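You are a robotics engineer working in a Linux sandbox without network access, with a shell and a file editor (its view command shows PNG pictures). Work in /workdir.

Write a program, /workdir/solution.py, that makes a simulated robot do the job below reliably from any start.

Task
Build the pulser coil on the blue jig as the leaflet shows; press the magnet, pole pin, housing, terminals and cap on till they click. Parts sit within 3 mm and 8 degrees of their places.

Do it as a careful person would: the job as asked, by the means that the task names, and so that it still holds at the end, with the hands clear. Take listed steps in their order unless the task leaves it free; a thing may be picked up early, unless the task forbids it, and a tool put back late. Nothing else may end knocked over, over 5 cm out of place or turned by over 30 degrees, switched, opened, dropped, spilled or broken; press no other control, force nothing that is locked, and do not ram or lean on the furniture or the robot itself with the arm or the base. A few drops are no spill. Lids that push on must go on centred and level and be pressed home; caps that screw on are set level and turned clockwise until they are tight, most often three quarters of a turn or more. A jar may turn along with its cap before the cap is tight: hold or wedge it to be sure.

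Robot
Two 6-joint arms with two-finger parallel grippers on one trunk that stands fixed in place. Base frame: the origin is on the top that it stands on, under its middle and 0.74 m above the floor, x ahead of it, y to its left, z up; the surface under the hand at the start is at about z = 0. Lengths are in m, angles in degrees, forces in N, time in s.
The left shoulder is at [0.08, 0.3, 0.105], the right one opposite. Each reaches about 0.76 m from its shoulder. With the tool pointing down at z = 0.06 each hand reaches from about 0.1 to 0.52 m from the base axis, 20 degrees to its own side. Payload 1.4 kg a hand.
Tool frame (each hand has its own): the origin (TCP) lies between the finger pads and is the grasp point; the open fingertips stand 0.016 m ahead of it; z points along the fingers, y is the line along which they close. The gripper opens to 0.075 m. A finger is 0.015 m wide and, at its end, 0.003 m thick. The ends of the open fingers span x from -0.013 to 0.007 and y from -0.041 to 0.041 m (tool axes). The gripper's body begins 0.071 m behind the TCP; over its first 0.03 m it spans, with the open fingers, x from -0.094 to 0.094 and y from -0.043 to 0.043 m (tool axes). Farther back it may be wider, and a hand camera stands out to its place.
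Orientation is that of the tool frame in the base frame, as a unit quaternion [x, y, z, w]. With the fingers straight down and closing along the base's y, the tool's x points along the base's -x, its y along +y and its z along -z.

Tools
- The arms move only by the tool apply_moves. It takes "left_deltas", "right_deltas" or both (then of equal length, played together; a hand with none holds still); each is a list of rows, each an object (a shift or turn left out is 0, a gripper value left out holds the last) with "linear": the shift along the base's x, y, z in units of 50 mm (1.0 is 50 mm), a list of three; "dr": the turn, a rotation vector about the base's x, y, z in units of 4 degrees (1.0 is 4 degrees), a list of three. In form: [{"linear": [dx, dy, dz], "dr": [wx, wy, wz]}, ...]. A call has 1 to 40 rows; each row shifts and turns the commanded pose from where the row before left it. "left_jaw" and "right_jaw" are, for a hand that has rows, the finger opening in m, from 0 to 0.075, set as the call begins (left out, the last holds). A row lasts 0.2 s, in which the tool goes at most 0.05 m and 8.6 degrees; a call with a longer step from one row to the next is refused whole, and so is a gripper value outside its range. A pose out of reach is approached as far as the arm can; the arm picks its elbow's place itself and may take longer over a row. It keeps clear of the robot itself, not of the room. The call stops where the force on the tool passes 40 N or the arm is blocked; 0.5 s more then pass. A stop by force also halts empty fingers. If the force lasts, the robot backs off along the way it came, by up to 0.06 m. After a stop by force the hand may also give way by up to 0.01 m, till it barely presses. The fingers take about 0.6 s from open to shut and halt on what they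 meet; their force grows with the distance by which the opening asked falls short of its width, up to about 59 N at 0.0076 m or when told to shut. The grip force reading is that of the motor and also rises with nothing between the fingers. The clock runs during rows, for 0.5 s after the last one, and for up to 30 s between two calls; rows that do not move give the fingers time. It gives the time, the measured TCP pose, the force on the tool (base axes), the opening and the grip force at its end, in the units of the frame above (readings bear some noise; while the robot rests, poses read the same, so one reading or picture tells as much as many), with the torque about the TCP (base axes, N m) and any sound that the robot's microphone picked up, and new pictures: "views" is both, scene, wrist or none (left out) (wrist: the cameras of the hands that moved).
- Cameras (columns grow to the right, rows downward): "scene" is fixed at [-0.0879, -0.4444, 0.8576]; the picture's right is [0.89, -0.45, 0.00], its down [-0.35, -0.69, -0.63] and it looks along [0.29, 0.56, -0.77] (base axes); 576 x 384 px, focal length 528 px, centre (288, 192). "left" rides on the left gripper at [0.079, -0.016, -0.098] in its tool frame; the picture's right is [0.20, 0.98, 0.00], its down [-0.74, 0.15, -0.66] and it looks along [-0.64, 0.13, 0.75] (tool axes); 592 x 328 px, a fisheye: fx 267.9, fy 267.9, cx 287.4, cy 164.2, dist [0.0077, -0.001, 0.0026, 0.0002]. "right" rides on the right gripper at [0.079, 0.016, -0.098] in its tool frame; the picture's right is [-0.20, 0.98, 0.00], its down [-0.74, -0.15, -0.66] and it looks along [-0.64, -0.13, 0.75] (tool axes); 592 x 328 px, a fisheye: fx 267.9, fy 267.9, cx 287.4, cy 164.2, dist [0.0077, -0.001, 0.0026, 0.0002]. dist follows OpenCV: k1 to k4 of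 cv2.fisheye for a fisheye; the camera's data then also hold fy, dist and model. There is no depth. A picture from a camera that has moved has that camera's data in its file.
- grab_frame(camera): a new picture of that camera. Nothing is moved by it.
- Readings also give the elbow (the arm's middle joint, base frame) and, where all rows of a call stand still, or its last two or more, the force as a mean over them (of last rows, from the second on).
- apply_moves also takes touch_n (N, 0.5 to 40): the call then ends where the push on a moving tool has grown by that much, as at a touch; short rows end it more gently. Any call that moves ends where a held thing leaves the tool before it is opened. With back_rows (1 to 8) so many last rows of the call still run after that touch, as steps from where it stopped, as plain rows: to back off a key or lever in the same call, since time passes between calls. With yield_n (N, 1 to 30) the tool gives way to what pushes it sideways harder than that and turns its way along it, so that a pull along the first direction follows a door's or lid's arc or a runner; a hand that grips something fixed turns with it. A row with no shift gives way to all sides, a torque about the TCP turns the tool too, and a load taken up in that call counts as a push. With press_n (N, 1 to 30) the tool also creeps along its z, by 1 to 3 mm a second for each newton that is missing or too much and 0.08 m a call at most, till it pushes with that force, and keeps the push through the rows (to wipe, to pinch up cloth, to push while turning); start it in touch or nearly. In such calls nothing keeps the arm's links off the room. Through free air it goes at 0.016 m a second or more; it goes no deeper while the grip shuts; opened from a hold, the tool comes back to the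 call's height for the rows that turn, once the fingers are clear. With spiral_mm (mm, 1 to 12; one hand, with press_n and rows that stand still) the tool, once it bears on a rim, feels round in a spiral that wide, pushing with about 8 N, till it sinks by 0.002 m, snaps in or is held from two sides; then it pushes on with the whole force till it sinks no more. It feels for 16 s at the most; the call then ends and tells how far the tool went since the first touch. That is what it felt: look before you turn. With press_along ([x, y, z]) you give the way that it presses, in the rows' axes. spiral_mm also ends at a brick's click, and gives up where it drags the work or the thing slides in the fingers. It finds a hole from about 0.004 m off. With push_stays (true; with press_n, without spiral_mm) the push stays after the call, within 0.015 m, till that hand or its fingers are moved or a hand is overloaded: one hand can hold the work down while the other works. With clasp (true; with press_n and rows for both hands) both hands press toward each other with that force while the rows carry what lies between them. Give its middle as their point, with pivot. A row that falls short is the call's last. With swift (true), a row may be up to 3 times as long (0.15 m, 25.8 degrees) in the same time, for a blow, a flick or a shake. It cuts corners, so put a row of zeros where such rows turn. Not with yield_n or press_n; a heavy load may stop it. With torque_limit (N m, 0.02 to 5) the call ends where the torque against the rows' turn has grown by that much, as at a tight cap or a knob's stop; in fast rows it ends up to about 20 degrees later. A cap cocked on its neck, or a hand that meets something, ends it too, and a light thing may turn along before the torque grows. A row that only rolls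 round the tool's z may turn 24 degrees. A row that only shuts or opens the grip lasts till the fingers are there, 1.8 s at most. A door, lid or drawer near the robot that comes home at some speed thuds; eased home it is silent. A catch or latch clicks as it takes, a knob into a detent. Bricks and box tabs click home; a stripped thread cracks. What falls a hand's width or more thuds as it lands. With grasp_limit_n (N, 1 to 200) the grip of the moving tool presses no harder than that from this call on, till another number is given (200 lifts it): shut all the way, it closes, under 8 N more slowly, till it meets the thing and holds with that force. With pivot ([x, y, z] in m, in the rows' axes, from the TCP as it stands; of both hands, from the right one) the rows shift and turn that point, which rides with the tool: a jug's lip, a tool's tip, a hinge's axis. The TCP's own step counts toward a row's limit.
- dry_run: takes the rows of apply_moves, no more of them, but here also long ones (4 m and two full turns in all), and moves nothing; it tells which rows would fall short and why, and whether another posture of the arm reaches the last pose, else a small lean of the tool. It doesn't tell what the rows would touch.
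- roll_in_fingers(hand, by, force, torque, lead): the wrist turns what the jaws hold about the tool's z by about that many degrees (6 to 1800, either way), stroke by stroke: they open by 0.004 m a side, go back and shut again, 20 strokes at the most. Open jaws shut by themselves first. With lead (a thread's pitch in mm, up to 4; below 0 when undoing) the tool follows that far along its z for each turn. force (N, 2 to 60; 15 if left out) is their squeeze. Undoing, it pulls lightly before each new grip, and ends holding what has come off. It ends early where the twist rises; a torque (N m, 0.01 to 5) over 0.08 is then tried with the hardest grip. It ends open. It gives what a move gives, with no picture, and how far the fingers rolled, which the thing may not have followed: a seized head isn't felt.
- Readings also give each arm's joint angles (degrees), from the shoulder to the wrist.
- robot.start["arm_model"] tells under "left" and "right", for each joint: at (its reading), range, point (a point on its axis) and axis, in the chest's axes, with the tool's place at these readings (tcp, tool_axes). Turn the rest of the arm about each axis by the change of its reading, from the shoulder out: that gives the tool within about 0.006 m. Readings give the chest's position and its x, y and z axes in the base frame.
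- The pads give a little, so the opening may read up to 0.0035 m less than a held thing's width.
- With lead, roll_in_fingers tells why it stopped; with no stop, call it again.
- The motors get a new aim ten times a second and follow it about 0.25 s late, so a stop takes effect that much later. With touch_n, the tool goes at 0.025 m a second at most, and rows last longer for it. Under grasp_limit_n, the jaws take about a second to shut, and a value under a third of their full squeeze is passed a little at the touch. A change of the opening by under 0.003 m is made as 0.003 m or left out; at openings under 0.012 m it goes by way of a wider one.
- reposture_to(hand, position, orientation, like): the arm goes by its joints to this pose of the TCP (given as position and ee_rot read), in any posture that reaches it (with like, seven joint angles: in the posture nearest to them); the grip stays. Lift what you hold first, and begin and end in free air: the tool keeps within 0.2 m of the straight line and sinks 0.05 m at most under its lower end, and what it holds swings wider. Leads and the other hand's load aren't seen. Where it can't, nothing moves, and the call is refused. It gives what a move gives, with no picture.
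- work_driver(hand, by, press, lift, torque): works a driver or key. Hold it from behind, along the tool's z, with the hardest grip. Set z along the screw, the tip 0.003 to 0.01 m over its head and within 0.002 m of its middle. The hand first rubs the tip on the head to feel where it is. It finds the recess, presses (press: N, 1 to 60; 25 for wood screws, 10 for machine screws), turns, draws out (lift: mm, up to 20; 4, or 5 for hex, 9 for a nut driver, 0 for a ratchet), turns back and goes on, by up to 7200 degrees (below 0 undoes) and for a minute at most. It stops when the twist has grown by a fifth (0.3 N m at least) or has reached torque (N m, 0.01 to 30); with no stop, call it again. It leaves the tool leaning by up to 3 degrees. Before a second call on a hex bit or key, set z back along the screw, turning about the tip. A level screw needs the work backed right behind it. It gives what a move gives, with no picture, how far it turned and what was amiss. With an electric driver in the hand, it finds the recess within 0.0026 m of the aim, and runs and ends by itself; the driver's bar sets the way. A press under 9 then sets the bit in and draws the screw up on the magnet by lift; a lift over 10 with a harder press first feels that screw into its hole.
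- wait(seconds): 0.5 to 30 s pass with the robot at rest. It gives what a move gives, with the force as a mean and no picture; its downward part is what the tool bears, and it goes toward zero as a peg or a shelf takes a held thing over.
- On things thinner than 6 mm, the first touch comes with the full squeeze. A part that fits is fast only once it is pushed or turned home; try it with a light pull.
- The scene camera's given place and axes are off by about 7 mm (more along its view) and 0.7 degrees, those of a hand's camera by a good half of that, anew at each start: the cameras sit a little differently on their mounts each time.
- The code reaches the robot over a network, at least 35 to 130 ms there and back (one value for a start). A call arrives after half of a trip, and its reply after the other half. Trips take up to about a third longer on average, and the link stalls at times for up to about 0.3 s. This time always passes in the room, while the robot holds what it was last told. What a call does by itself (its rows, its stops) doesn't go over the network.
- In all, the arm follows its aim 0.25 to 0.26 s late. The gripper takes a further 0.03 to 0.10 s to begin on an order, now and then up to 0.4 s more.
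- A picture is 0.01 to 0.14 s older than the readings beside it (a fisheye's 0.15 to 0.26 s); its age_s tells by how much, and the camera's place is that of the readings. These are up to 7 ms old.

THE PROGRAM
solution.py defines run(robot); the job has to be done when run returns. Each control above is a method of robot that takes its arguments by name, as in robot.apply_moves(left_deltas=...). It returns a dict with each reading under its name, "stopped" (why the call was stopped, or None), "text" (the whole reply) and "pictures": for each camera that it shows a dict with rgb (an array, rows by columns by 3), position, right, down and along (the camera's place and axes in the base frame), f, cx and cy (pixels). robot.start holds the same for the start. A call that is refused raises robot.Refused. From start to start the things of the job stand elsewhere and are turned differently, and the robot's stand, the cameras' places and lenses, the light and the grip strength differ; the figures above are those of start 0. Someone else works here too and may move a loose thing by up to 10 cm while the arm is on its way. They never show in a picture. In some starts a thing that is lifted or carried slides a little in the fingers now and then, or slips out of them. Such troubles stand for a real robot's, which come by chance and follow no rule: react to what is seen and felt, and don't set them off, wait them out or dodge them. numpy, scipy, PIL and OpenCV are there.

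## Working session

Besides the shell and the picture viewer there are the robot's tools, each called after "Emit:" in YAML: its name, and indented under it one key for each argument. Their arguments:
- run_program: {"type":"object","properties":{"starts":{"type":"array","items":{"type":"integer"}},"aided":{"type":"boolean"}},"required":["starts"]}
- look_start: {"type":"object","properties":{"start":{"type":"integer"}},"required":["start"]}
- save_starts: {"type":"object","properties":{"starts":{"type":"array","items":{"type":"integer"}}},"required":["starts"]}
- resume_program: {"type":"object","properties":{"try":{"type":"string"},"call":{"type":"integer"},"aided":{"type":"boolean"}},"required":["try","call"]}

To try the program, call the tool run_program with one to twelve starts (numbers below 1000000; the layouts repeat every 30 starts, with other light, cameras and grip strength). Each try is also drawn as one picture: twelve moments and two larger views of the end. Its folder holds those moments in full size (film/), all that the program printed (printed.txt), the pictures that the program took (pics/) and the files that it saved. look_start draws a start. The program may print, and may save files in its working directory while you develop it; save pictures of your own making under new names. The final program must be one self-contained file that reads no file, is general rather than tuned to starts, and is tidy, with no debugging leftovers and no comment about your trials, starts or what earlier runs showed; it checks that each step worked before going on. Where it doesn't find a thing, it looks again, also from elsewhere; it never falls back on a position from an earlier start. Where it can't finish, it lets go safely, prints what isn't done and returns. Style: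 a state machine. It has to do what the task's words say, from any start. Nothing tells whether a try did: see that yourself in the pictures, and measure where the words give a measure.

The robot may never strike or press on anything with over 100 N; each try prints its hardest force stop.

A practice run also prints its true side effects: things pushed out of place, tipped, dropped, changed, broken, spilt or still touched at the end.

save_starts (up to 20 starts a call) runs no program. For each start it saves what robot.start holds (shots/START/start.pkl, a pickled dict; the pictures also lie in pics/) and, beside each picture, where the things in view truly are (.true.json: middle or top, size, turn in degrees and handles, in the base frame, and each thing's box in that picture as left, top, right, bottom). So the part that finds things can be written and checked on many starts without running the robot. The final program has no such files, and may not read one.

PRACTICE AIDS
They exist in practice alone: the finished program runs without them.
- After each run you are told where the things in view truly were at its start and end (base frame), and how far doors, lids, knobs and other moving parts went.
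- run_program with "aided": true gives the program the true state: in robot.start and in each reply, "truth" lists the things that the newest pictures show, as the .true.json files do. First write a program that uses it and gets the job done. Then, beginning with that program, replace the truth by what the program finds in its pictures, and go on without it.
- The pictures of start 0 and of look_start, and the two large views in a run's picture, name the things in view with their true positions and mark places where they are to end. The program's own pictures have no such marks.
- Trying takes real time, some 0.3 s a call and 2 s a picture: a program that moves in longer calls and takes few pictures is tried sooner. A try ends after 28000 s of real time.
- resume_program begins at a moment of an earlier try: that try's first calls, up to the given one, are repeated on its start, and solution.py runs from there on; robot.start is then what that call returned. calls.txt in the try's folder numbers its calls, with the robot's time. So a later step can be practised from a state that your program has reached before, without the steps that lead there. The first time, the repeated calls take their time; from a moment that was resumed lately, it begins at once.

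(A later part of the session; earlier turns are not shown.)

```bash
cd /workdir && cat src/g_find.py src/h_plan.py
```

```text
# -------------------------------------------------------------------------- finding things

class Finder:
    """Finds things in several pictures, which it lays together on a grid over the bench."""

    PITCH = 2 * MM
    SHIFTS = np.array([s for s in product(range(-6, 7), repeat=2) if norm(s) < 6.5]) * 1.6 * MM

    def __init__(self, cell, views, doubt, middle, half):
        self.cell, self.views, self.doubt = cell, views, doubt
        x, y = np.meshgrid(*(m + np.arange(-h, h, self.PITCH) for m, h in zip(middle, half)))
        self.points = np.dstack([x, y, 0 * x])
        self.level = self.level_at(self.points)
        self.seen = [view.sees(np.dstack([x, y, self.level + BOARD_TOP])) for view in views]
        self.free = cell.backdrop.distance(self.points) > 0 if cell.backdrop else np.ones(x.shape, bool)

    def level_at(self, points):
        """The height of what lies under these points."""
        return np.max([(thing.distance(points * [1, 1, 0] + UP * 8 * MM) < 0) * thing.position[2]
                       for thing in self.cell.fixtures], axis=0)

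    def paint(self, view, name):
        """A paint in a view, but for where the known parts are."""
        image = view.paints[name].copy()
        for part in self.cell.built + self.cell.loose:
            pixels = view.project(apply(part.pose(), part.shape.corners))
            if view.shows(pixels).any():
                hull = cv2.convexHull(np.int32(pixels.round()))
                cv2.polylines(cv2.fillConvexPoly(image, hull, 0), [hull], True, 0, 14 if name == "steel" else 5)
        return image

    def mosaic(self, paint):
        total = sum(cv2.remap(self.paint(view, paint), pixels, None, cv2.INTER_LINEAR) * weight
                    for view, (pixels, weight) in zip(self.views, self.seen))
        return np.float32(total / (sum(weight for _, weight in self.seen) + 0.2))

    def best_views(self, points, count):
        """Some views that show these points well, and from different sides."""
        merits = np.array([view.sees(points)[1].mean() * (view.sees(points)[1] > 0).mean() ** 3 for view in self.views])
        rays = unit(np.array([view.pose[:3, 3] for view in self.views]) - points.mean(0))
        best = []
        while len(best) < count and merits.max() > 0.05:
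            best.append(self.views[merits.argmax()])
            merits = merits * np.minimum(norm(rays - rays[merits.argmax()]) / 0.6, 1)
        return best

    def fit(self, shape, place, scale, views, align=False):
        """A shape fitted to these views, and how well it fits them. It may align the views, too."""
        belief = Belief()
        thing = Thing(belief, place, scale, shape)
        cameras = [Thing(belief, view.pose, self.doubt) for view in views]
        found = [thing.find(camera, view.evened, self.cell.things, 0.15) for camera, view in zip(cameras, views)]
        for camera, view in zip(cameras, views * align):
            view.pose = camera.pose()
        gain = sum(each.share * (each.merit - 0.3) for each in found if each)
        return thing, 0.3 + gain / sum(0.4 + 0.6 * each.share if each else 1 for each in found)

    def backdrop(self):
        """Large things behind the jig, such as the leaflet."""
        other = np.uint8((self.mosaic("grey") + self.mosaic("blue") > 0.6)
                         & (self.points[..., 0] > self.cell.jig.position[0] + 0.1))
        for way, size in ((cv2.MORPH_OPEN, 5), (cv2.MORPH_CLOSE, 5), (cv2.MORPH_OPEN, (45, 7))):
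            other = cv2.morphologyEx(other, way, np.ones(np.broadcast_to(size, 2), np.uint8))
        return Backdrop(self.points, np.maximum.accumulate(other, axis=1))

    def boards(self):
        """The places of the boards: where rectangles of their sizes cover the most wood."""
        wood, places = self.mosaic("wood") - 0.5, []
        for shape in BOARDS:
            half, options = shape.corners.max(0)[:2], []
            offsets = self.points[:121, :121] - self.points[60, 60]
            for heading in np.arange(0, 180, 3) * DEG:
                inside = np.float32((np.abs(offsets @ turn(UP * heading))[..., :2] < half).all(-1))
                cover = cv2.filter2D(wood, -1, inside / inside.sum(), borderType=cv2.BORDER_CONSTANT)
                options.append((cover.max(), heading, cover.argmax()))
            cover, heading, index = max(options)
            if cover > 0.2:
                middle = self.points.reshape(-1, 3)[index] + UP * BOARD_TOP
                ends = [pose(middle, turn(UP * (heading + flip))) for flip in (0, np.pi)]
                corners = self.mosaic("steel")
                place = max(ends, key=lambda end: corners[shape.distance(
                    apply(inverse(end), self.points + UP * 1.5 * BOARD_TOP)) < 2 * MM].sum())
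                views = [view for view in self.views if view.sees(apply(place, shape.points[:, 0]))[1].mean() > 0.3]
                board, _ = self.fit(shape, place, spread((3, 3, 0.1), (0.05, 0.05, 1.5)), views or self.views, True)
                wood[board.distance(self.points) < 5 * MM] = -0.5
                places.append((shape, board.pose()))
        return places

    def candidates(self, kind, count):
        """Points of the bench where the pictures have a patch of a part's paint and size."""
        paint, size = self.mosaic(kind.paint), kind.radius / self.PITCH
        merit = cv2.GaussianBlur(paint, (0, 0), size / 3.5) - 0.8 * cv2.GaussianBlur(paint, (0, 0), size * 1.2)
        for board in self.cell.boards:
            merit *= board.distance(self.points + UP * 2 * BOARD_TOP) > 5 * MM
        merit *= self.free
        for _ in range(count):
            index = np.unravel_index(merit.argmax(), merit.shape)
            if merit[index] < 0.04:
                return
            yield self.points[index] + UP * self.level[index]
            merit[norm(self.points - self.points[index]) < 0.9 * kind.radius] = 0

    def poses_at(self, kind, point):
        """The ways a part may lie at this point; a large one may have one side up on an edge."""
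        places = [pose(point - UP * kind.shape.lowest(pose(rotation=rest)), rest) for rest in kind.rests]
        near = norm((self.points - point)[..., :2]) < kind.radius + 4 * MM
        uphill = (self.level[near] - self.level[near].mean()) @ self.points[near]
        if not kind.round and np.ptp(self.level[near]) > 5 * MM:
            tilt = np.cross(unit(uphill), UP) * BOARD_TOP / (1.2 * kind.radius)
            places += [shifted(place, np.r_[0, 0, 6 * MM - point[2], tilt]) for place in places if place[2, 2] > 0.9]
        return places

    def glance(self, kind, place, views):
        """Slide a part's outline over these views: how well it fits at best, and where."""
        scores, spots = [], []
        for view in views:
            local = inverse(view.pose) @ place
            outline = Outline(view.evened, kind.shape, local, [])
            if len(outline.at) < 5:
                return 0, place
            shifts = self.SHIFTS * view.focal / norm(local[:3, 3]) * (1 if kind.round else 1.4)
            swept = outline.sweep(shifts)
            scores.append(swept.max())
            spots.append(view.on_level(view.pixels(local[:3, 3]) + shifts[swept.argmax()], place[2, 3]))
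        middle = np.median(spots, axis=0)
        return np.mean(scores) - 0.01 * norm(spots - middle).mean() / self.doubt[0], pose(middle, place[:3, :3])

    def painted(self, kind, place, views):
        """How much of a part at this place has its paint."""
        points = apply(place, kind.shape.corners * (0.5 if kind.round else 0.4))
        return np.mean([np.percentile(cv2.remap(self.paint(view, kind.paint), np.float32(view.project(points))[None],
                                                None, cv2.INTER_LINEAR), 70) for view in views])

    def settled(self, kind, part):
        """A fitted part's pose once it rests on the surface that suits it best."""
        place, slot = part.pose(), part.belief.slots[part]
        askew = min((turn_between(place[:3, :3] @ rest[2], UP) for rest in kind.rests), key=norm)
        if kind.round or norm(askew) < 4.5 * DEG:
            place = shifted(place, np.r_[0, 0, 0, askew])
        slope, options = part.belief.cov[slot[2], slot[:3]], []
        for level in (0, 3 * MM, 7 * MM, BOARD_TOP, JIG_TOP):
            rise = level - kind.shape.lowest(place)
            there = shifted(place, slope / slope[2] * rise)
            body, under = apply(there, kind.shape.points[:, 0]), np.r_[there[:2, 3], level]
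            sunk = max(0, *(-thing.distance(body).min() for thing in self.cell.fixtures))
            afloat = min(level, *(abs(thing.distance(under)) for thing in self.cell.fixtures))
            options.append((rise ** 2 / slope[2] / 2 + (sunk ** 2 + afloat ** 2) / MM ** 2, there))
        return min(options, key=lambda option: option[0])

    def part(self, kind, count=6):
        """The likeliest pose of such a part that isn't known yet, and how well it fits."""
        glances = []
        for point in self.candidates(kind, count * (3 if kind is PIN else 1)):
            views = self.best_views(point + kind.shape.corners[::7] + UP * kind.height / 2, 3)
            tried = sorted((self.glance(kind, place, views[:2]) for place in self.poses_at(kind, point) if views),
                           key=lambda g: -g[0])
            upright = [g for g in tried[2:] if g[1][2, 2] > 0.9]
            glances += [(score + 0.3 * min(self.painted(kind, place, views), 0.5), place, views)
                        for score, place in tried[:2] + upright[:1]]
        options = []
        for _, place, views in sorted(glances, key=lambda g: -g[0])[:7]:
            beside = min(thing.distance(place[:3, 3]) for thing in self.cell.fixtures) < kind.radius + 5 * MM
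            tilt = 7 if beside and not kind.round else 0.7
            part, merit = self.fit(kind.shape, place, spread((2.5, 2.5, 4 if beside else 0.5), (tilt, tilt, 6)), views)
            misfit, place = self.settled(kind, part)
            merit += min(self.painted(kind, place, views) - 0.4, 0) - 0.02 * (place[2, 2] < 0.5) - 0.004 * misfit
            options.append((merit, place))
        self.options = options
        return max(options, key=lambda option: option[0], default=(0, None))


class Backdrop:
    """What stands behind the parts, taken as a wall that leans back from its foot."""

    def __init__(self, points, covered):
        self.origin = points[0, 0]
        self.room = Finder.PITCH * (cv2.distanceTransform(1 - covered, cv2.DIST_L2, 5)
                                    - cv2.distanceTransform(covered, cv2.DIST_L2, 5))

    def distance(self, points):
        wanted = (points - self.origin)[..., 1::-1] / Finder.PITCH
        index = np.clip(wanted.round(), 0, np.array(self.room.shape) - 1).astype(int)
        return 0.87 * self.room[index[..., 0], index[..., 1]] + 0.5 * points[..., 2]


# ------------------------------------------------------------------------ choosing a grip

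@dataclass
class Plan:
    """How to take a part, and where to."""

    arm: Arm
    grip: np.ndarray  # the tool's pose in the part's frame
    width: float  # of the part between the fingers
    opening: float
    cost: float
    hold: np.ndarray = None  # the same grip in the frame that the part has on the jig
    spot: np.ndarray = None  # or else the tool's pose for setting it down on the bench


class Planner:
    """Finds a way to bring a part to its seat or, failing that, into a better pose on the bench."""

    LEANS = np.array([-36, -30, -20, -10, 0, 10, 20, 30, 36]) * DEG
    TOO_RISKY = 9

    def __init__(self, cell, part, seat, failed):
        self.cell, self.part, self.seat, self.failed = cell, part, seat, failed
        self.kind, self.place = part.kind, part.pose()
        self.quarters = round(tilt_of(self.place) / (np.pi / 2))

    def best(self):
        grips = sorted(self.grips(), key=lambda plan: plan.cost)
        for finish in (self.to_seat, self.to_its_foot, self.to_free_spot):
            plans = (finish(grip) for grip in grips if self.can_take(grip))
            while some := list(islice(filter(None, plans), 16)):
                for plan in sorted(some, key=lambda plan: plan.cost):
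                    end = plan.spot if plan.hold is None else self.seat @ plan.hold
                    if plan.arm.may_reach(self.place @ plan.grip) and plan.arm.may_reach(end):
                        return plan
        raise Setback("neither hand can take it where it lies")

    def grips(self):
        if self.kind.round and not self.quarters:
            axes = [towards(angle) for angle in np.arange(24) * 15 * DEG]
        else:
            axes = [axis for axis in (*np.eye(3), *-np.eye(3)) if abs(self.place[2, :3] @ axis) < 0.45]
        for axis, lean in product(axes, self.LEANS):
            across = self.place[:3, :3] @ axis
            down = unit(across * across[2] - UP)
            rotation = np.c_[np.cross(across, down), across, down] @ turn(-ACROSS * lean)
            tool = self.place @ self.grip_at(self.place[:3, :3].T @ rotation)
            short = self.kind.shape.lowest(self.place) + 0.6 * MM - apply(tool, FINGERTIP)[:, 2].min()
            tool = shifted(tool, UP * max(short, 0))
            width = (*self.kind.size, self.kind.height)[np.abs(axis).argmax()]
            risk, opening = min((self.risk(tool, width, width + play * MM) + 12 / play - 1.2, width + play * MM)
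                                for play in (10, 6.5, 4.5))
            for arm in self.cell.arms * int(risk < self.TOO_RISKY):
                repeats = sum(np.exp(-norm(gap(tool, other)[3:]) / 0.6) for other in self.failed)
                cost = risk + self.strain(arm, tool) + 2 * repeats + 0.3 * (width > self.kind.size[1])
                yield Plan(arm, inverse(self.place) @ tool, width, opening, cost)

    def grip_at(self, rotation):
        """The tool's pose in the part's frame when it is turned like this."""
        tips = FINGERTIP @ rotation.T
        onward = UP if rotation[2, 2] > 0.2 else -UP
        position = (rotation[:, 2] * 7.8 * MM - tips.mean(0)) * [1, 1, 0]
        return pose(position + onward * (self.kind.height / 2 - self.kind.bare - (tips @ onward).max()), rotation)

    def risk(self, tool, narrow, wide):
        return self.cell.risk(tool, hand_points(round(narrow / MM), round(wide / MM)), self.part)

    @staticmethod
    def strain(arm, tool):
        """How awkward a pose is for an arm."""
        out = (tool[:3, 3] - arm.chain.foot)[:2]
        roll = wrapped(bearing(tool[:3, 1]) - bearing(out) - np.pi / 2)
        lean = np.arcsin(tool[2, 0])
        return (roll / 1.4) ** 2 + max(lean, -1.5 * lean) / 0.4 + ((norm(out) - 0.31) / 0.17) ** 2

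    @staticmethod
    def can_lower(arm, tool, height):
        return all(arm.room(shifted(tool, UP * z)) > 3 * DEG for z in (0, height))

    def can_take(self, plan):
        return self.can_lower(plan.arm, self.place @ plan.grip, 0.035)

    def to_seat(self, plan):
        if plan.grip[2, 2] > -np.cos((62 if self.kind is TERMINAL else 40) * DEG):
            return None
        options = []
        for angle in np.arange(0, 360, 15 if self.kind.round else 180) * DEG:
            hold = pose(rotation=turn(UP * angle)) @ plan.grip
            cost = self.strain(plan.arm, self.seat @ hold)
            if cost < 7:
                options.append((cost + self.risk(self.seat @ hold, plan.width, plan.width + 6 * MM), hold))
        for cost, hold in sorted(options, key=lambda option: option[0]):
            if cost < self.TOO_RISKY and self.can_lower(plan.arm, self.seat @ hold, self.kind.travel + 0.012):
                return replace(plan, hold=hold, cost=plan.cost + cost)
        return None

    def to_its_foot(self, plan):
        """Tip it so far that it falls a quarter turn nearer to upright. A terminal wouldn't stand."""
        return self.to_bench(plan, self.quarters - 1) if self.quarters and self.kind is not TERMINAL else None

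    def to_free_spot(self, plan):
        return self.to_bench(plan, self.quarters)

    def to_bench(self, plan, quarters):
        options = []
        spot = self.free_spots[plan.arm]
        out = bearing(spot - plan.arm.chain.foot)
        for roll, lean in product(np.arange(-100, 101, 20) * DEG, self.LEANS):
            place = hand_pose(spot, out + roll, lean) @ inverse(plan.grip)
            askew = abs(tilt_of(place) - quarters * np.pi / 2)
            if askew < 30 * DEG:
                tool = shifted(place, -UP * self.kind.shape.lowest(place)) @ plan.grip
                foot_outward = quarters % 2 * (1 - place[:3, 2] @ towards(out))
                options.append((askew / (5 * DEG) + 4 * foot_outward + self.strain(plan.arm, tool)
                                + self.risk(tool, plan.width, plan.width + 20 * MM), tool))
        for cost, tool in sorted(options, key=lambda option: option[0]):
            if self.can_lower(plan.arm, tool, 0.03):
                return replace(plan, spot=tool, cost=plan.cost + cost)
        return None

    @cached_property
    def free_spots(self):
        """For each arm, a handy spot of bare bench with much room around it."""
        spots, room = self.cell.bench.bare_spots()
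        for thing in (self.cell.jig, *self.cell.loose):
            room = np.minimum(room, thing.shape.distance(apply(inverse(thing.pose()), spots)))
        return {arm: spots[(np.minimum(room, 0.06) - 0.2 * np.abs(norm(spots - arm.chain.foot) - 0.32)
                            - 0.2 * np.maximum(norm(spots - [0.22, 0, 0]) - 0.08, 0)).argmax()]
                for arm in self.cell.arms}
```

```bash
cd /workdir && cat src/i_job.py; for f in build hooks aid x; do echo "#### $f"; cat dev/$f.py; done
```

```text
# --------------------------------------------------------------------------------- the job

class State(Enum):
    FIND_JIG = auto()
    CALIBRATE = auto()
    SURVEY = auto()
    INSPECT = auto()
    GRASP = auto()
    SET_DOWN = auto()
    CARRY = auto()
    INSERT = auto()
    PRESS = auto()
    RELEASE = auto()
    RECOVER = auto()
    FINISH = auto()
    END = auto()


class Job:
    """The state machine. Each state is the method of its name, which returns the next state."""

    MOST_SETBACKS = 12  # for one step
    SEARCH = [towards(angle) * radius * MM
              for radius, count in ((0, 3), (1.1, 6), (2.2, 10))
              for angle in np.arange(count) * 2 * np.pi / count]

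    def __init__(self, robot):
        self.cell = Cell(robot)
        self.part = self.plan = None
        self.failed = []
        self.setbacks = self.surveys = 0

    def run(self):
        state = State.FIND_JIG
        while state is not State.END:
            try:
                state = getattr(self, state.name.lower())()
            except Setback as setback:
                print(f"{self.kind.name}: {setback}")
                self.setbacks += 1
                state = State.RECOVER if self.setbacks <= self.MOST_SETBACKS else State.FINISH

    @property
    def kind(self):
        return STEPS[len(self.cell.built)][0]

    @property
    def arm(self):
        return self.plan.arm

    def seat(self):
        """Where the part of this step belongs."""
        cell = self.cell
        kind, along = STEPS[len(cell.built)]
        base = [cell.jig, *(part for part in cell.built if not part.kind.round)][-1].pose()
        height = cell.jig.pose()[2, 3] + kind.seat + kind.height / 2
        return pose([*apply(base, AHEAD * along)[:2], height], turn(UP * bearing(base[:3, 0])))

    def off_seat(self):
        return gap(self.seat(), self.part.pose())

    def above_seat(self, height):
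        """The tool's pose that holds the part this high over its seat."""
        return shifted(self.seat(), UP * height) @ inverse(self.part.local())

    def watch(self):
        """Look at the work, and at the part in the hand."""
        cell, arm = self.cell, self.arm
        view = cell.photo(arm)
        cell.sight(arm, view, cell.jig, 0.5)
        for part in cell.built:
            if not part.kind.round:
                cell.sight(arm, view, part)
        if arm.held:
            cell.sight(arm, view, arm.held)
        return view

    def check_grip(self):
        if not -4 * MM < self.arm.opening - self.plan.width < 1.5 * MM:
            raise Setback("it isn't between the fingers as it should be")

    def find_jig(self):
        return State.CALIBRATE

    def calibrate(self):
        """Look at the jig from several sides, to learn where the hands and their cameras truly are."""
        cell = self.cell
        for arm in cell.arms:
            seen = 0
            for distance, lean, swing in ((0.23, 12, 0), (0.19, -10, -45), (0.2, 25, -30), (0.19, -5, 40)):
                view = cell.look_at(arm, cell.jig.pose()[:3, 3], distance, lean * DEG, swing * DEG)
                cell.sight(arm, view, arm.fingers)
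                seen += bool(cell.sight(arm, view, cell.jig, 0.5))
            if seen < 3:
                raise Setback(f"the {arm.name} hand doesn't see the jig where it seemed to be")
        return State.SURVEY

    def survey(self):
        """Look over the whole bench for the parts, each time from other places."""
        cell, views = self.cell, []
        for arm in cell.arms[::-1]:
            for x, y, lean in ((-0.12, 0.06, 8), (0, 0.05, 15), (0.11, 0.06, 22), (0.11, 0.2, 20), (-0.03, 0.21, 8)):
                point = cell.jig.pose()[:3, 3] * [1, 1, 0] + [x, y * arm.side, 0]
                view = cell.look_at(arm, point, 0.25, lean * DEG, jaw=0.075)
                cell.sight(arm, view, cell.jig, 0.5)
                views.append(view)
        self.found(views)
        return State.INSPECT

    def inspect(self):
        """Take a close look at the next part."""
        cell = self.cell
        self.part = next(part for part in cell.loose if part.kind is self.kind)
        point = self.part.pose()[:3, 3]
        arm = min(cell.arms, key=lambda arm: abs(norm(point - arm.chain.foot) - 0.33))
        for swing in (-25, 25):
            view = cell.look_at(arm, point, 0.17, 10 * DEG, swing * DEG, jaw=0.05)
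            cell.sight(arm, view, self.part)
        return State.GRASP

    def grasp(self):
        cell, part = self.cell, self.part
        plan = self.plan = Planner(cell, part, self.seat(), self.failed).best()
        arm = plan.arm

        def above(height):
            return shifted(part.pose() @ plan.grip, UP * height)

        self.failed.append(above(0))
        rise = apply(part.pose(), part.shape.corners)[:, 2].max() - apply(above(0), FINGERTIP)[:, 2].min()
        cell.go(arm, arm.within_reach(above(rise + 12 * MM)), jaw=plan.opening + 15 * MM)
        if not cell.sight(arm, cell.photo(arm), part):
            raise Setback("it isn't where it was")
        arm.move([above(rise + 3 * MM)], pace=0.005, rest=2, jaw=plan.opening)
        arm.settle(above(rise + 3 * MM), 0.7 * MM, 3)
        arm.nudge(gap(arm.pose(), above(2 * MM)), pace=0.004)
        cell.sight(arm, cell.photo(arm), part)
        if part.kind.round:
            self.feel_floor(above(0))
        arm.settle(above(0), 0.6 * MM, 5)
        if norm(gap(arm.pose(), above(0))[:3]) > 3 * MM:
            raise Setback("the fingers don't get down beside it")
        slip = gap(inverse(plan.grip), inverse(arm.pose()) @ part.pose()) * [1, 0, 1, 0, 1, 0]
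        arm.send([], rest=7, jaw=0, grasp_limit_n=45)
        self.check_grip()
        part.put(shifted(inverse(plan.grip if plan.hold is None else plan.hold), slip),
                 spread((0.8, 0.3, 0.8), (0.7, 2, 0.7)), arm)
        cell.loose.remove(part)
        arm.held = part
        arm.move([arm.within_reach(shifted(arm.pose(), UP * 0.02))], pace=0.006)
        self.check_grip()
        return State.SET_DOWN if plan.hold is None else State.CARRY

    def feel_floor(self, tool):
        """Touch the surface beside the part, as pictures tell too little of a small part's distance."""
        cell, arm = self.cell, self.arm
        floor = self.part.shape.lowest(self.part.pose())
        drop = apply(tool, FINGERTIP)[:, 2].min() - floor
        if cell.risk(shifted(tool, UP * (1.5 * MM - drop)), arm.points(), self.part) < 2.5:
            arm.settle(tool, 1.2 * MM, 2)
            if arm.lower(drop + 7 * MM) and abs(apply(arm.pose(), FINGERTIP)[:, 2].min() - floor) < 4.5 * MM:
                cell.touches(arm, FINGERTIP, floor)
            arm.nudge(UP * (arm.lag + drop), pace=0.004)

    def carry(self):
        cell, arm = self.cell, self.arm
        cell.go(arm, arm.within_reach(self.above_seat(self.kind.travel + 12 * MM)), pace=0.02)
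        self.check_grip()
        self.watch()
        arm.move([self.above_seat(self.kind.travel + 4 * MM)], pace=0.004)
        self.watch()
        return State.INSERT

    def insert(self):
        """Set the part on its seat. While it lands on a rim, lift it a little and try beside that."""
        arm, kind = self.arm, self.kind
        self.clicks = self.cell.link.clicks
        arm.settle(self.above_seat(kind.travel + 2 * MM), 0.5 * MM, 2)
        for count, offset in enumerate(self.SEARCH):
            arm.lower(self.off_seat()[2] + 4 * MM)
            self.check_grip()
            height = self.off_seat()[2]
            if self.cell.link.clicks > self.clicks or (kind.travel and height < 2.3 * MM):
                return State.PRESS
            if count % 4 == 0 or not kind.travel:
                self.watch()
                if abs(self.off_seat()[2] - kind.travel) < 3 * MM:
                    self.cell.touches(self.part, kind.shape.corners, JIG_TOP + kind.seat + kind.travel)
                if not kind.travel and norm(self.off_seat()[:2]) < (0.7 + 0.1 * count) * MM:
                    return State.PRESS
            error = gap(arm.pose(), shifted(self.above_seat(self.off_seat()[2]), offset))
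            lifted = shifted(arm.aim, UP * (arm.lag + 3.5 * MM))
            arm.send([lifted, shifted(lifted, error * 0.8)], pace=0.004, rest=1)
        raise Setback("it doesn't go into its seat")

    def press(self):
        arm, link = self.arm, self.cell.link
        joints = arm.joints
        for force in (8, 13, 18, 23, 28, 33) if self.kind.clicks else (6,):
            arm.push(joints, self.part.pose()[:3, 3], force)
            if link.clicks > self.clicks:
                break
        arm.push(joints, self.part.pose()[:3, 3], 1)
        if self.kind.clicks and link.clicks == self.clicks:
            raise Setback("it doesn't click")
        return State.RELEASE

    def release(self):
        cell, arm, part = self.cell, self.arm, self.part
        arm.set_jaw(self.plan.width + 6 * MM)
        arm.held = None
        base = cell.built[0] if cell.built else cell.jig
        part.put(inverse(base.pose()) @ self.seat(),
                 spread(0.3, 0.4) if cell.built else spread((0.8, 0.8, 0.2), (0.2, 0.2, 1.2)), base)
        rise = self.kind.height - self.kind.bare + 12 * MM
        arm.move([arm.within_reach(shifted(arm.pose(), UP * rise))], pace=0.006)
        cell.built.append(part)
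        self.watch()
        self.failed, self.setbacks = [], 0
        return State.INSPECT if len(cell.built) < len(STEPS) else State.FINISH

    def recover(self):
        return State.FINISH

    def finish(self):
        for arm in self.cell.arms:
            self.cell.park(arm)
        return State.END


def run(robot):
    Job(robot).run()
#### build
# build.py [extra dev files...] [RUN:CALL]   -> solution.py (dev build);  build.py final -> plain program
import sys, glob, pickle, base64, os
os.chdir('/workdir')
s = ''.join(open(f).read() for f in sorted(glob.glob('src/*.py')))
if sys.argv[1:] != ['final']:
    s += open('dev/hooks.py').read()
    for a in sys.argv[1:]:
        if ':' in a:
            run, n = a.split(':'); s += f"RESUME = {base64.b64encode(pickle.load(open(f'runs/{run}/ckpt.pkl', 'rb'))[int(n)])!r}\n"
        else: s += open(f'dev/{a}.py').read()
compile(s, 'solution.py', 'exec'); open('solution.py', 'w').write(s)
#### hooks


import pickle, time, traceback
np.set_printoptions(precision=1, suppress=True, linewidth=170)
U = np.r_[[1e3] * 3, [57.3] * 3]
class Recorder:
    def __init__(self, robot):
        self.robot, self.start, self.Refused = robot, robot.start, robot.Refused
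        self.log = [('start', {}, dict(robot.start))]; self.truth = robot.start.get('truth'); self.n = 0; self.all = list(self.truth or [])
    def __getattr__(self, name):
        def f(**kw):
            r = getattr(self.robot, name)(**kw)
            self.log.append((name, kw, dict(r))); self.n += 1
            if r.get('truth') and r.get('pictures'):
                self.truth = r['truth']
                self.all = [t for t in self.all if not any(u['name'] == t['name'] and (('terminal' not in t['name'] and 'plug' not in t['name']) or norm(np.subtract(u['centre'], t['centre'])) < .01) for u in self.truth)] + self.truth
            extra = [l for l in r['text'].split('\n') if not l.startswith(('left_', 'right_', 'chest', 'clock', 'stops so far', 'pictures')) and 'joints allow' not in l]
            if extra and (name != 'dry_run' or 'short by' in r['text']) and name != 'grab_frame': dbg('    ##', name, r.get('stopped') or '', ' | '.join(extra)[:300 if name != 'dry_run' else 120])
            return r
        return f
class Replay:
    class Refused(Exception): pass
    class End(BaseException): pass
    def __init__(self, path):
        self.log = pickle.load(open(path, 'rb')); self.start = self.log[0][2]; self.i = 0
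    def __getattr__(self, name):
        def f(**kw):
            self.i += 1
            if self.i >= len(self.log) or self.log[self.i][0] != name: raise Replay.End(f'{self.i} {name}')
            return self.log[self.i][2]
        return f
REC = JOB = None; LINES = []; SHOTS = []; LAST = [None]; VIEWS = []
def dbg(*a):
    LINES.append(f'[{REC.n}] ' + ' '.join(f'{x:.2f}' if isinstance(x, float) else ' '.join(str(x).split(' ')) for x in a))
NAMES = {'bracket': 'coil bracket', 'magnet': 'round magnet', 'pole pin': 'pole pin', 'bobbin': 'wound bobbin', 'housing': 'coil housing', 'terminal': 'green terminal', 'cap': 'red pole cap'}
def truth_of(kind, near):
    c = [t for t in REC.truth or [] if t['name'] == NAMES[kind.name]]
    return min(c, key=lambda t: norm(t['centre'] - near)) if c else None
def true_jig():
    yp = min([t for t in REC.all if t['name'] == 'yellow plug'], key=lambda t: t['centre'][1])['centre']
    return np.array([yp[0] - .061, yp[1] - .322, JIG_TOP])
_match = match
def match(view, shape, expected, ways, blockers, *a, **k):
    m = _match(view, shape, expected, ways, blockers, *a, **k)
    LAST[0] = (m, expected, blockers)
    return m
_photo = Cell.photo
def photo(self, arm):
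    v = _photo(self, arm); v.n = REC.n; VIEWS.append([v.n, v.pose, arm.opening, inverse(arm.camera.local()), STATE[0], JOB.kind.name if len(self.built) < 8 else ''])
    return v
Cell.photo = photo
_sight = Cell.sight
def sight(self, arm, view, thing, *a, **k):
    r = _sight(self, arm, view, thing, *a, **k)
    m, e, bl = LAST[0]; VIEWS[-1][1] = view.pose
    name = thing.kind.name if thing.kind else 'jig' if thing is self.jig else 'fingers'
    if m:
        s = ''
        if thing.kind:
            p = thing.pose(); t = truth_of(thing.kind, p[:3, 3]); j = self.jig.pose()[:3, 3]
            s = f' at {(p[:3, 3] - j * [1, 1, 0]) * 1e3} tilt {tilt_of(p) / DEG:.1f}' + (f" true {(t['centre'] - true_jig() * [1, 1, 0]) * 1e3} {t['tilt']}" if t else '')
        dbg(f'  {arm.name[0]} see', name, 'ok' if r else 'NO', f'sc {m.score:.2f} sh {m.share:.2f} su {m.surprise:.0f}', gap(view.pose @ e, view.pose @ m.place) * U, s)
        SHOTS.append((REC.n, getattr(view, 'n', 0), arm.name, name, bool(r), m.score, Outline(view, thing.shape, m.place, bl).at.astype(np.float32), m.place))
    else: dbg(f'  {arm.name[0]} see', name, 'out of view')
    return r
Cell.sight = sight
STATE = ['']
def _wrap(cls, name, after=None, before=None):
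    f = getattr(cls, name)
    def g(self, *a, **k):
        if before: before(self, *a, **k)
        try: r = f(self, *a, **k)
        except Setback as s:
            if before: dbg('!!! setback', s)
            raise
        if after: after(self, r, *a, **k)
        return r
    setattr(cls, name, g)
import io, zlib, base64
CKPT = {}; RESUME = None
class _P(pickle.Pickler):
    def persistent_id(self, o):
        if o is REC: return ('g', 'REC')
        if isinstance(o, type) and globals().get(o.__name__) is o and o.__module__ == __name__: return ('g', o.__name__)
        for i, (k, _) in enumerate(STEPS):
            if o is k: return ('k', i)
            if o is k.shape: return ('s', i)
        if isinstance(o, Shape): return ('j', 0) if JOB.cell.jig and o is JOB.cell.jig.shape else ('f', 0)
class _U(pickle.Unpickler):
    def persistent_load(self, p):
        return globals()[p[1]] if p[0] == 'g' else STEPS[p[1]][0] if p[0] == 'k' else STEPS[p[1]][0].shape if p[0] == 's' else jig_shape() if p[0] == 'j' else finger_shape(20)
def _save(n):
    b = io.BytesIO(); _P(b).dump((n, JOB, REC.all)); CKPT[REC.n] = zlib.compress(b.getvalue())
def _enter(n):
    def f(self): STATE[0] = n; _save(n); dbg('==', n, self.kind.name if len(self.cell.built) < 8 else '', f'cpu {time.process_time():.0f}')
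    return f
def _state(tag):
    j = JOB; a = j.arm
    dbg('   ', tag, 'off', j.off_seat() * U, 'F', a.force, 'lag', (gap(a.reading, a.aim) * U)[:3], 'w', a.opening * 1e3)
def install():
    for s in State:
        if hasattr(Job, s.name.lower()): _wrap(Job, s.name.lower(), before=_enter(s.name))
    _wrap(Arm, 'lower', lambda s, r, *a: _state('lowered') if STATE[0] != 'GRASP' else dbg('    floor', r, 'tips', apply(s.pose(), FINGERTIP)[:, 2] * 1e3, s.force, s.lag * 1e3))
    _wrap(Job, 'check_grip', lambda s, r: STATE[0] == 'GRASP' and dbg('    grip', s.arm.opening * 1e3, s.arm.value('gripper_force'), '' if s.arm.held else gap(s.part.pose() @ s.plan.grip, s.arm.pose()) * U))
    _wrap(Arm, 'push', lambda s, r, j, p, f: _state(f'push {f} {r}'))
    _wrap(Planner, 'best', lambda s, p: dbg('  plan', p.arm.name, 'at', s.place[:3, 3] * 1e3, 'tilt', round(tilt_of(s.place) / DEG), 'lean', round(np.arcsin((s.place @ p.grip)[2, 0]) / DEG), 'heading', round(bearing((s.place @ p.grip)[:3, 1]) / DEG - 90), 'w', round(p.width * 1e3), round(p.opening * 1e3), 'cost', float(p.cost), 'risk', float(s.risk(s.place @ p.grip, p.width, p.opening)),
        *(('seat heading', round(bearing((s.seat @ p.hold)[:3, 1]) / DEG - 90)) if p.hold is not None else ('spot', p.spot[:3, 3] * 1e3, round(np.arcsin(p.spot[2, 0]) / DEG)))))
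def run(robot):
    global REC, JOB
    REC = Recorder(robot); t0 = time.time(); install()
    try:
        if RESUME:
            n, JOB, REC.all = _U(io.BytesIO(zlib.decompress(base64.b64decode(RESUME)))).load()
            for a in JOB.cell.arms: a.fingers.shape = a.finger_shape()
            JOB.find_jig = lambda: (JOB.__dict__.pop('find_jig'), State[n])[1]
        else: JOB = Job(REC)
        JOB.run()
    except Exception: dbg(traceback.format_exc()); print(LINES[-1][-300:])
    finally:
        dbg(f'real {time.time() - t0:.0f} s cpu {time.process_time():.0f}')
        if not isinstance(robot, Replay): pickle.dump(REC.log, open('log.pkl', 'wb'))
        pickle.dump(CKPT, open('ckpt.pkl', 'wb'))
        pickle.dump(SHOTS, open('shots.pkl', 'wb')); pickle.dump((VIEWS, JOB.cell.jig and JOB.cell.jig.pose()), open('views.pkl', 'wb')); open('dbg.txt', 'w').write('\n'.join(LINES) + '\n')
#### aid
class TrueBench:
    def __init__(s, off):
        s.boards = [(pose(np.add(t['centre'], off), turn(UP * t['yaw'] * DEG)), np.array(t['size'][:2]) / 2) for t in REC.all if 'board' in t['name']]
        s.foot = true_jig()[0] + .19 + off[0]
    def wood(s, p): return np.min([(np.abs(apply(inverse(a), p)[:, :2]) - h).max(1) for a, h in s.boards], 0)
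    def gaps(s, p, w):
        return [((p[:, 2] - w) * 4).min(), np.maximum(s.wood(p) - w, (p[:, 2] - w - BOARD_TOP) * 4).min(), ((s.foot - p[:, 0]) * .87 + p[:, 2] * .5 - w).min()]
    def bare_spots(s):
        p = np.array([(x, y, 0) for x in np.arange(.1, .45, .01) for y in np.arange(-.3, .3, .01)])
        return p, np.minimum(s.wood(p), s.foot - p[:, 0])
def find_jig(self):
    c = self.cell
    c.jig = Thing(c.belief, pose(true_jig(), turn(UP * np.pi / 2)), spread((6, 6, .3), (.05, .05, .7)), jig_shape())
    return State.CALIBRATE
def found(self, views):
    c = self.cell; off = c.jig.pose()[:3, 3] - true_jig(); c.bench = TrueBench(off)
    for kind in dict(STEPS):
        for t in REC.all:
            if t['name'] == NAMES[kind.name]:
                c.loose.append(Thing(c.belief, pose(t['centre'] + off, turn(UP * t['yaw'] * DEG)), spread((3, 3, .5), (.2, .2, .01 if kind.round else 2)), kind.shape, kind=kind))
Job.find_jig, Job.found = find_jig, found
#### x
def inspect(self):
    cell = self.cell
    def arm_of(p): return min(cell.arms, key=lambda arm: abs(norm(p.pose()[:3, 3] - arm.chain.foot) - 0.33))
    for part in sorted(cell.loose, key=lambda p: arm_of(p).name == 'left'):
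        arm = arm_of(part)
        for swing in (-25, 25):
            try:
                view = cell.look_at(arm, part.pose()[:3, 3], 0.17, 10 * DEG, swing * DEG, jaw=0.075)
                VIEWS[-1][5] = part.kind.name
                cell.sight(arm, view, cell.jig, .5)
            except Setback as s: dbg('!!!', s, part.pose()[:3, 3] * 1e3, swing)
    return State.END
Job.inspect = inspect
```

```bash
cd /workdir && for f in pe data fake replay show u2 sub; do echo "#### $f"; cat dev/$f.py; done; cat dev/d dev/tr
```

```text
#### pe
# perception eval: pe.py survey|close [runs]
exec(open('/workdir/dev/data.py').read())
import time
from multiprocessing import Pool
np.set_printoptions(precision=0,suppress=True,linewidth=170); cv2.setNumThreads(1)
def mkcell(J):
    c=Cell.__new__(Cell); c.belief=Belief(); c.jig=Thing(c.belief,J,spread(1,1),jig_shape()); c.boards,c.loose,c.built,c.backdrop=[],[],[],None; return c
def judge(kind,m,p,T,opts):
    ts=[t for t in T if t['name']==NAMES[kind.name]]
    if p is None or not ts: return f'!!{kind.name}:none'
    t=min(ts,key=lambda t:norm(t['centre']-p[:3,3])); e=(p[:3,3]-t['centre'])*1e3; tt=t['tilt']%180 if kind in(MAGNET,BOBBIN) else t['tilt']; dt=tilt_of(p)/DEG-tt
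    riv=max([a for a,q in opts if min(norm(u['centre']-q[:3,3]) for u in ts)>.02],default=0)
    bad=norm(e[:2])>10 or abs(e[2])>2.5 or abs(dt)>4
    return ('!!' if bad else '')+f'{kind.name[:3]} {m*100:.0f}/{riv*100:.0f}'+(f' {e} t{tilt_of(p)/DEG:.0f}/{tt}' if bad or tt>3 else '')
def tile(v,kind,p,txt):
    c=v.project(p[:3,3]); h=max(24,kind.radius*1.5*268/norm(p[:3,3]-v.pose[:3,3])); z=80/h; im=crop(v.rgb,c,h,z,flip=False,gamma=.8)
    for q in ((Outline(v,kind.shape,inverse(v.pose)@p,[]).at[:,::3].reshape(-1,2)-c+h)*z).round().astype(int):
        if 0<=q.min() and q.max()<160: im[q[1],q[0]]=(0,255,255)
    im=np.ascontiguousarray(im[::-1,::-1]); cv2.putText(im,txt,(2,11),0,.4,(255,255,255)); return im
def tiles(f,run,kind,m,p,T):
    o=[]; t=[t for t in T if t['name']==NAMES[kind.name]]
    for q,txt in ((p,f'{run[-2:]} {kind.name[:3]} {m*100:.0f}'),(pose(min(t,key=lambda t:0 if p is None else norm(t['centre']-p[:3,3]))['centre']) if t else None,'true')):
        vs=[] if q is None else f.best_views(apply(q,kind.shape.corners[::7]),1)
        o.append(tile(vs[0],kind,q,txt) if vs else np.zeros((160,160,3),np.uint8))
    return o
def one(run):
    ims=[]
    V,J=load(run); S=[v for v in V if v.state in('SURVEY','CALIBRATE')]; T=truths(S); c=mkcell(J); t0=time.time(); out=[]
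    f=Finder(c,S,spread(2.5,.5),J[:3,3],(.3,.38)); c.backdrop=f.backdrop(); c.boards=[Thing(c.belief,p,spread(1,1),s) for s,p in f.boards()]
    for b,n in zip(c.boards,('long','short')):
        t=[t for t in T if n in t['name']][0]; e=(b.position-t['centre'])[:2]*1e3; d=wrapped(bearing(b.pose()[:3,0])-(t['yaw']+90)*DEG)/DEG; d=(d+90)%180-90 if n=='long' else d
        if norm(e)>6 or abs(d)>2: out.append(f'{n} {e} {d:.1f}')
    if MODE=='survey':
        f=Finder(c,S,spread(2.5,.5),J[:3,3],(.3,.38))
        for kind in (CAP,TERMINAL,TERMINAL,BRACKET,HOUSING,BOBBIN,MAGNET,PIN):
            m,p=f.part(kind); out.append(judge(kind,m,p,T,f.options))
            if '!!' in out[-1]: ims+=tiles(f,run,kind,m,p,T)
            if p is not None: c.loose.append(Thing(c.belief,p,spread(1,1),kind.shape,kind=kind))
    else:
        I=[v for v in V if v.state=='INSPECT']; i=0
        while i<len(I):
            vs=[I[i]]+[v for v in I[i+1:i+2] if v.kind==I[i].kind and v.n==I[i].n+2]; i+=len(vs); kind=KIND[NAMES[vs[0].kind]]; T=truths(vs)
            ts=[t for t in T if t['name']==NAMES[kind.name]]
            if not ts or (ONLY and kind.name[:3] not in ONLY): continue
            t=min(ts,key=lambda t:norm(vs[0].project(t['centre'])-[287,105])); c.loose=[]; keep=c.boards
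            f=Finder(c,vs,spread(1.5,.3),t['centre'],(.06,.06))
            c.boards=[Thing(c.belief,f.fit(b.shape,b.pose(),spread((4,4,.1),(.05,.05,1)),vs,True)[0].pose(),spread(1,1),b.shape) for b in keep]
            f=Finder(c,vs,spread(1.5,.3),t['centre'],(.06,.06))
            for k in (CAP,TERMINAL,TERMINAL,BRACKET,HOUSING,BOBBIN,MAGNET,PIN):
                if k is not kind and not any(u['name']==NAMES[k.name] and norm(u['centre']-t['centre'])<.09 for u in T): continue
                m,p=f.part(k,3)
                if k is kind and (k is not TERMINAL or p is not None and norm(p[:3,3]-t['centre'])<.016):
                    out.append(judge(kind,m,p,T,f.options))
                    if '!!' in out[-1] or ONLY: ims+=tiles(f,run,kind,m,p,T)[:2-bool(ONLY)]
                if p is not None and m>.42: c.loose.append(Thing(c.belief,p,spread(1,1),k.shape,kind=k))
            c.boards=keep
    return f'{run[-2:]} {time.time()-t0:.0f}s '+' | '.join(out),ims
MODE,*ONLY=sys.argv[1].split(',')
if __name__=='__main__':
    with Pool(2) as P:
        I=[]
        for r,i in P.imap(one,[r if '_' in r else '014_start'+r for r in sys.argv[2:]] or RUNS): print(r,flush=True); I+=i
    if I: sheet(I[:56],8)
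#### data
exec(open('/workdir/dev/u2.py').read())
RUNS=[f'014_start{n}' for n in (31,34,35,37,43,44,45,47,49,50,55,59)]
NAMES = {'bracket': 'coil bracket', 'magnet': 'round magnet', 'pole pin': 'pole pin', 'bobbin': 'wound bobbin', 'housing': 'coil housing', 'terminal': 'green terminal', 'cap': 'red pole cap'}
KIND={NAMES[k.name]:k for k,_ in STEPS}
def load(run):
    L=loadlog(run); V,J=pickle.load(open(f'/workdir/runs/{run}/views.pkl','rb')); out=[]
    yp=min([t for e in L for t in e[2].get('truth') or [] if t['name']=='yellow plug'],key=lambda t:t['centre'][1],default=None)
    off=(J[:3,3]-[yp['centre'][0]-.061,yp['centre'][1]-.322,0])*[1,1,0] if yp else 0
    for n,p,w,tool,state,kind in V:
        (h,pic),=L[n][2]['pictures'].items(); v=View(pic); v.pose=p; v.blockers=[(finger_shape(round(w*1e3,1)),tool,.8*MM)]
        v.n,v.state,v.kind,v.hand=n,state,kind,h
        v.truth=[dict(t,centre=np.array(t['centre'])+off) for t in L[n][2].get('truth') or [] if 'size' in t and 'yaw' in t]; out.append(v)
    return out,J
def truths(views):
    T=[]
    for v in views:
        for t in v.truth:
            if not any(u['name']==t['name'] and norm(u['centre']-t['centre'])<.008 for u in T): T.append(t)
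    return T
#### fake
# kinematic stand-in to catch plain errors before a real run
import pickle, sys, os
os.chdir('/workdir/tmp'); exec(compile(open('/workdir/solution.py').read(), '/workdir/solution.py', 'exec'))
class Fake(Replay):
    def __init__(s, n):
        s.start = pickle.load(open(f'/workdir/runs/{n}/log.pkl', 'rb'))[0][2]; s.r = dict(s.start); s.r['text'] = ''
        s.cmd = {h: pose(s.r[h + '_position'], Rotation.from_quat(s.r[h + '_ee_rot']).as_matrix()) for h in ('left', 'right')}
    def apply_moves(s, **k):
        s.r = dict(s.r, stopped=None, text='')
        for h in s.cmd:
            for d in k.get(h + '_deltas', []): s.cmd[h] = shifted(s.cmd[h], np.r_[np.array(d['linear']) * .05, np.array(d['dr']) * 4 * DEG])
            p = s.cmd[h].copy()
            if JOB.plan and JOB.arm.name == h and JOB.arm.held and STATE[0] in ('INSERT', 'PRESS'):
                p[2, 3] = max(p[2, 3], JOB.above_seat(0)[2, 3])
                if p[2, 3] - s.cmd[h][2, 3] > .02: s.r['text'] = 'heard: snap'
            s.r[h + '_position'] = p[:3, 3]; s.r[h + '_ee_rot'] = Rotation.from_matrix(p[:3, :3]).as_quat()
            q = [a for a in JOB.cell.arms if a.name == h][0].chain.solve(p); s.r[h + '_joint angles'] = np.insert(q / DEG, 2, 0)
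            if h + '_jaw' in k: s.r[h + '_gripper_width'] = k[h + '_jaw'] or JOB.plan.width
        return s.r
    def grab_frame(s, camera): return s.r
    def dry_run(s, **k): return {'text': ''}
Cell.sight = lambda *a, **k: True
run(Fake(sys.argv[1]))
#### replay
import sys, os
os.chdir('/workdir/tmp'); exec(compile(open('/workdir/solution.py').read(), '/workdir/solution.py', 'exec'))
try: run(Replay(f'/workdir/runs/{sys.argv[1]}/log.pkl'))
except Replay.End as e: print('replay ended at', e)
#### show
import sys, pickle, numpy as np, cv2
run = sys.argv[1]; ns = [int(a) for a in sys.argv[2].split(',')]
half = int(sys.argv[3]) if len(sys.argv) > 3 else 110
log = pickle.load(open(f'runs/{run}/log.pkl', 'rb')); shots = pickle.load(open(sys.argv[4] if len(sys.argv) > 4 else f'runs/{run}/shots.pkl', 'rb'))
size = 640 if len(ns) <= 2 else 500 if len(ns) <= 6 else 380
tiles = []
for n in ns:
    ss = [s for s in shots if s[1] == n]
    pic = list(log[n][2]['pictures'].values())[0]['rgb']
    main = [s for s in ss if s[3] not in ('jig', 'fingers')] or ss
    c = main[0][6].reshape(-1, 2).mean(0) if main and half < 160 else np.array(pic.shape[1::-1]) / 2
    z = size / 2 / half
    M = np.array([[1 / z, 0, c[0] - half], [0, 1 / z, c[1] - half]])
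    o = cv2.warpAffine(np.asarray(pic, np.uint8), M, (size, size), flags=cv2.INTER_CUBIC | cv2.WARP_INVERSE_MAP)[..., ::-1].copy()
    for k, s in enumerate(ss):
        col = [(0, 255, 0), (0, 255, 255), (255, 0, 255), (255, 255, 0)][k % 4] if s[4] else (0, 0, 255)
        for p in s[6][:, ::2].reshape(-1, 2):
            q = ((p - c + half) * z).round().astype(int)
            if 0 <= q.min() and q.max() < size: o[q[1], q[0]] = col
    o = np.ascontiguousarray(o[::-1, ::-1]); cv2.putText(o, str(n), (5, 18), 0, .6, (255, 255, 255), 2); tiles.append(o)
w = 2 if len(ns) in (2, 4) else 1 if len(ns) == 1 else 3 if len(ns) <= 6 else 4
while len(tiles) % w: tiles.append(0 * tiles[0])
cv2.imwrite('tmp/o.png', np.vstack([np.hstack(tiles[i:i + w]) for i in range(0, len(tiles), w)]))
#### u2
import pickle,glob,json,sys
for _f in sorted(glob.glob('/workdir/src/*.py')): exec(compile(open(_f).read(),_f,'exec'))
np.set_printoptions(precision=2,suppress=True,linewidth=170)
def crop(im,c,half,zoom,flip=True,gamma=1.0):
    M=np.array([[1/zoom,0,c[0]-half],[0,1/zoom,c[1]-half]])
    o=cv2.warpAffine(np.asarray(im).astype(np.uint8),M,(int(round(2*half*zoom)),)*2,flags=cv2.INTER_CUBIC|cv2.WARP_INVERSE_MAP)[...,::-1]
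    if gamma!=1: o=(255*(o/255.)**gamma).astype(np.uint8)
    return np.ascontiguousarray(o[::-1,::-1] if flip else o)
def sheet(ims,cols,path='/workdir/tmp/a.png'):
    ims=list(ims)
    while len(ims)%cols: ims.append(np.zeros_like(ims[0]))
    cv2.imwrite(path,np.vstack([np.hstack(ims[i:i+cols]) for i in range(0,len(ims),cols)]))
def loadlog(p): return pickle.load(open(f'/workdir/runs/{p}/log.pkl','rb'))
#### sub
def sub(f,a,b):
    f='/workdir/'+f; s=open(f).read(); assert s.count(a)==1,(f,a,s.count(a)); open(f,'w').write(s.replace(a,b))
def between(f,a,z,b):
    f='/workdir/'+f; s=open(f).read(); assert s.count(a)==1,(f,a,s.count(a)); i=s.index(a); j=s.index(z,i+len(a)); open(f,'w').write(s[:i]+b+s[j:])
#!/bin/bash
tr -s ' ' < /workdir/runs/$1/dbg.txt | sed 's/\[ /[/g; s/ \]/]/g' | cut -c1-${2:-170}
#!/usr/bin/env python3
# dev/tr RUN a b : commanded vs measured steps
import sys,pickle,numpy as np
np.set_printoptions(precision=1,suppress=True,linewidth=170)
L=pickle.load(open(f'/workdir/runs/{sys.argv[1]}/log.pkl','rb')); a,b=int(sys.argv[2]),int(sys.argv[3]); last={}
for i,(n,k,r) in enumerate(L[:b+1]):
    if n not in('apply_moves','start'): continue
    for h in('left','right'):
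        p=np.array(r[h+'_position'])*1e3
        if h+'_deltas' in k and i>=a:
            print(i,h[0],'cmd',np.sum([d['linear'] for d in k[h+'_deltas']],0)*50,len(k[h+'_deltas']),'went',p-last[h],'F',np.array(r[h+'_ft_force']),'w',round(r[h+'_gripper_width']*1e3,1),'t',r['clock'])
        last[h]=p
```

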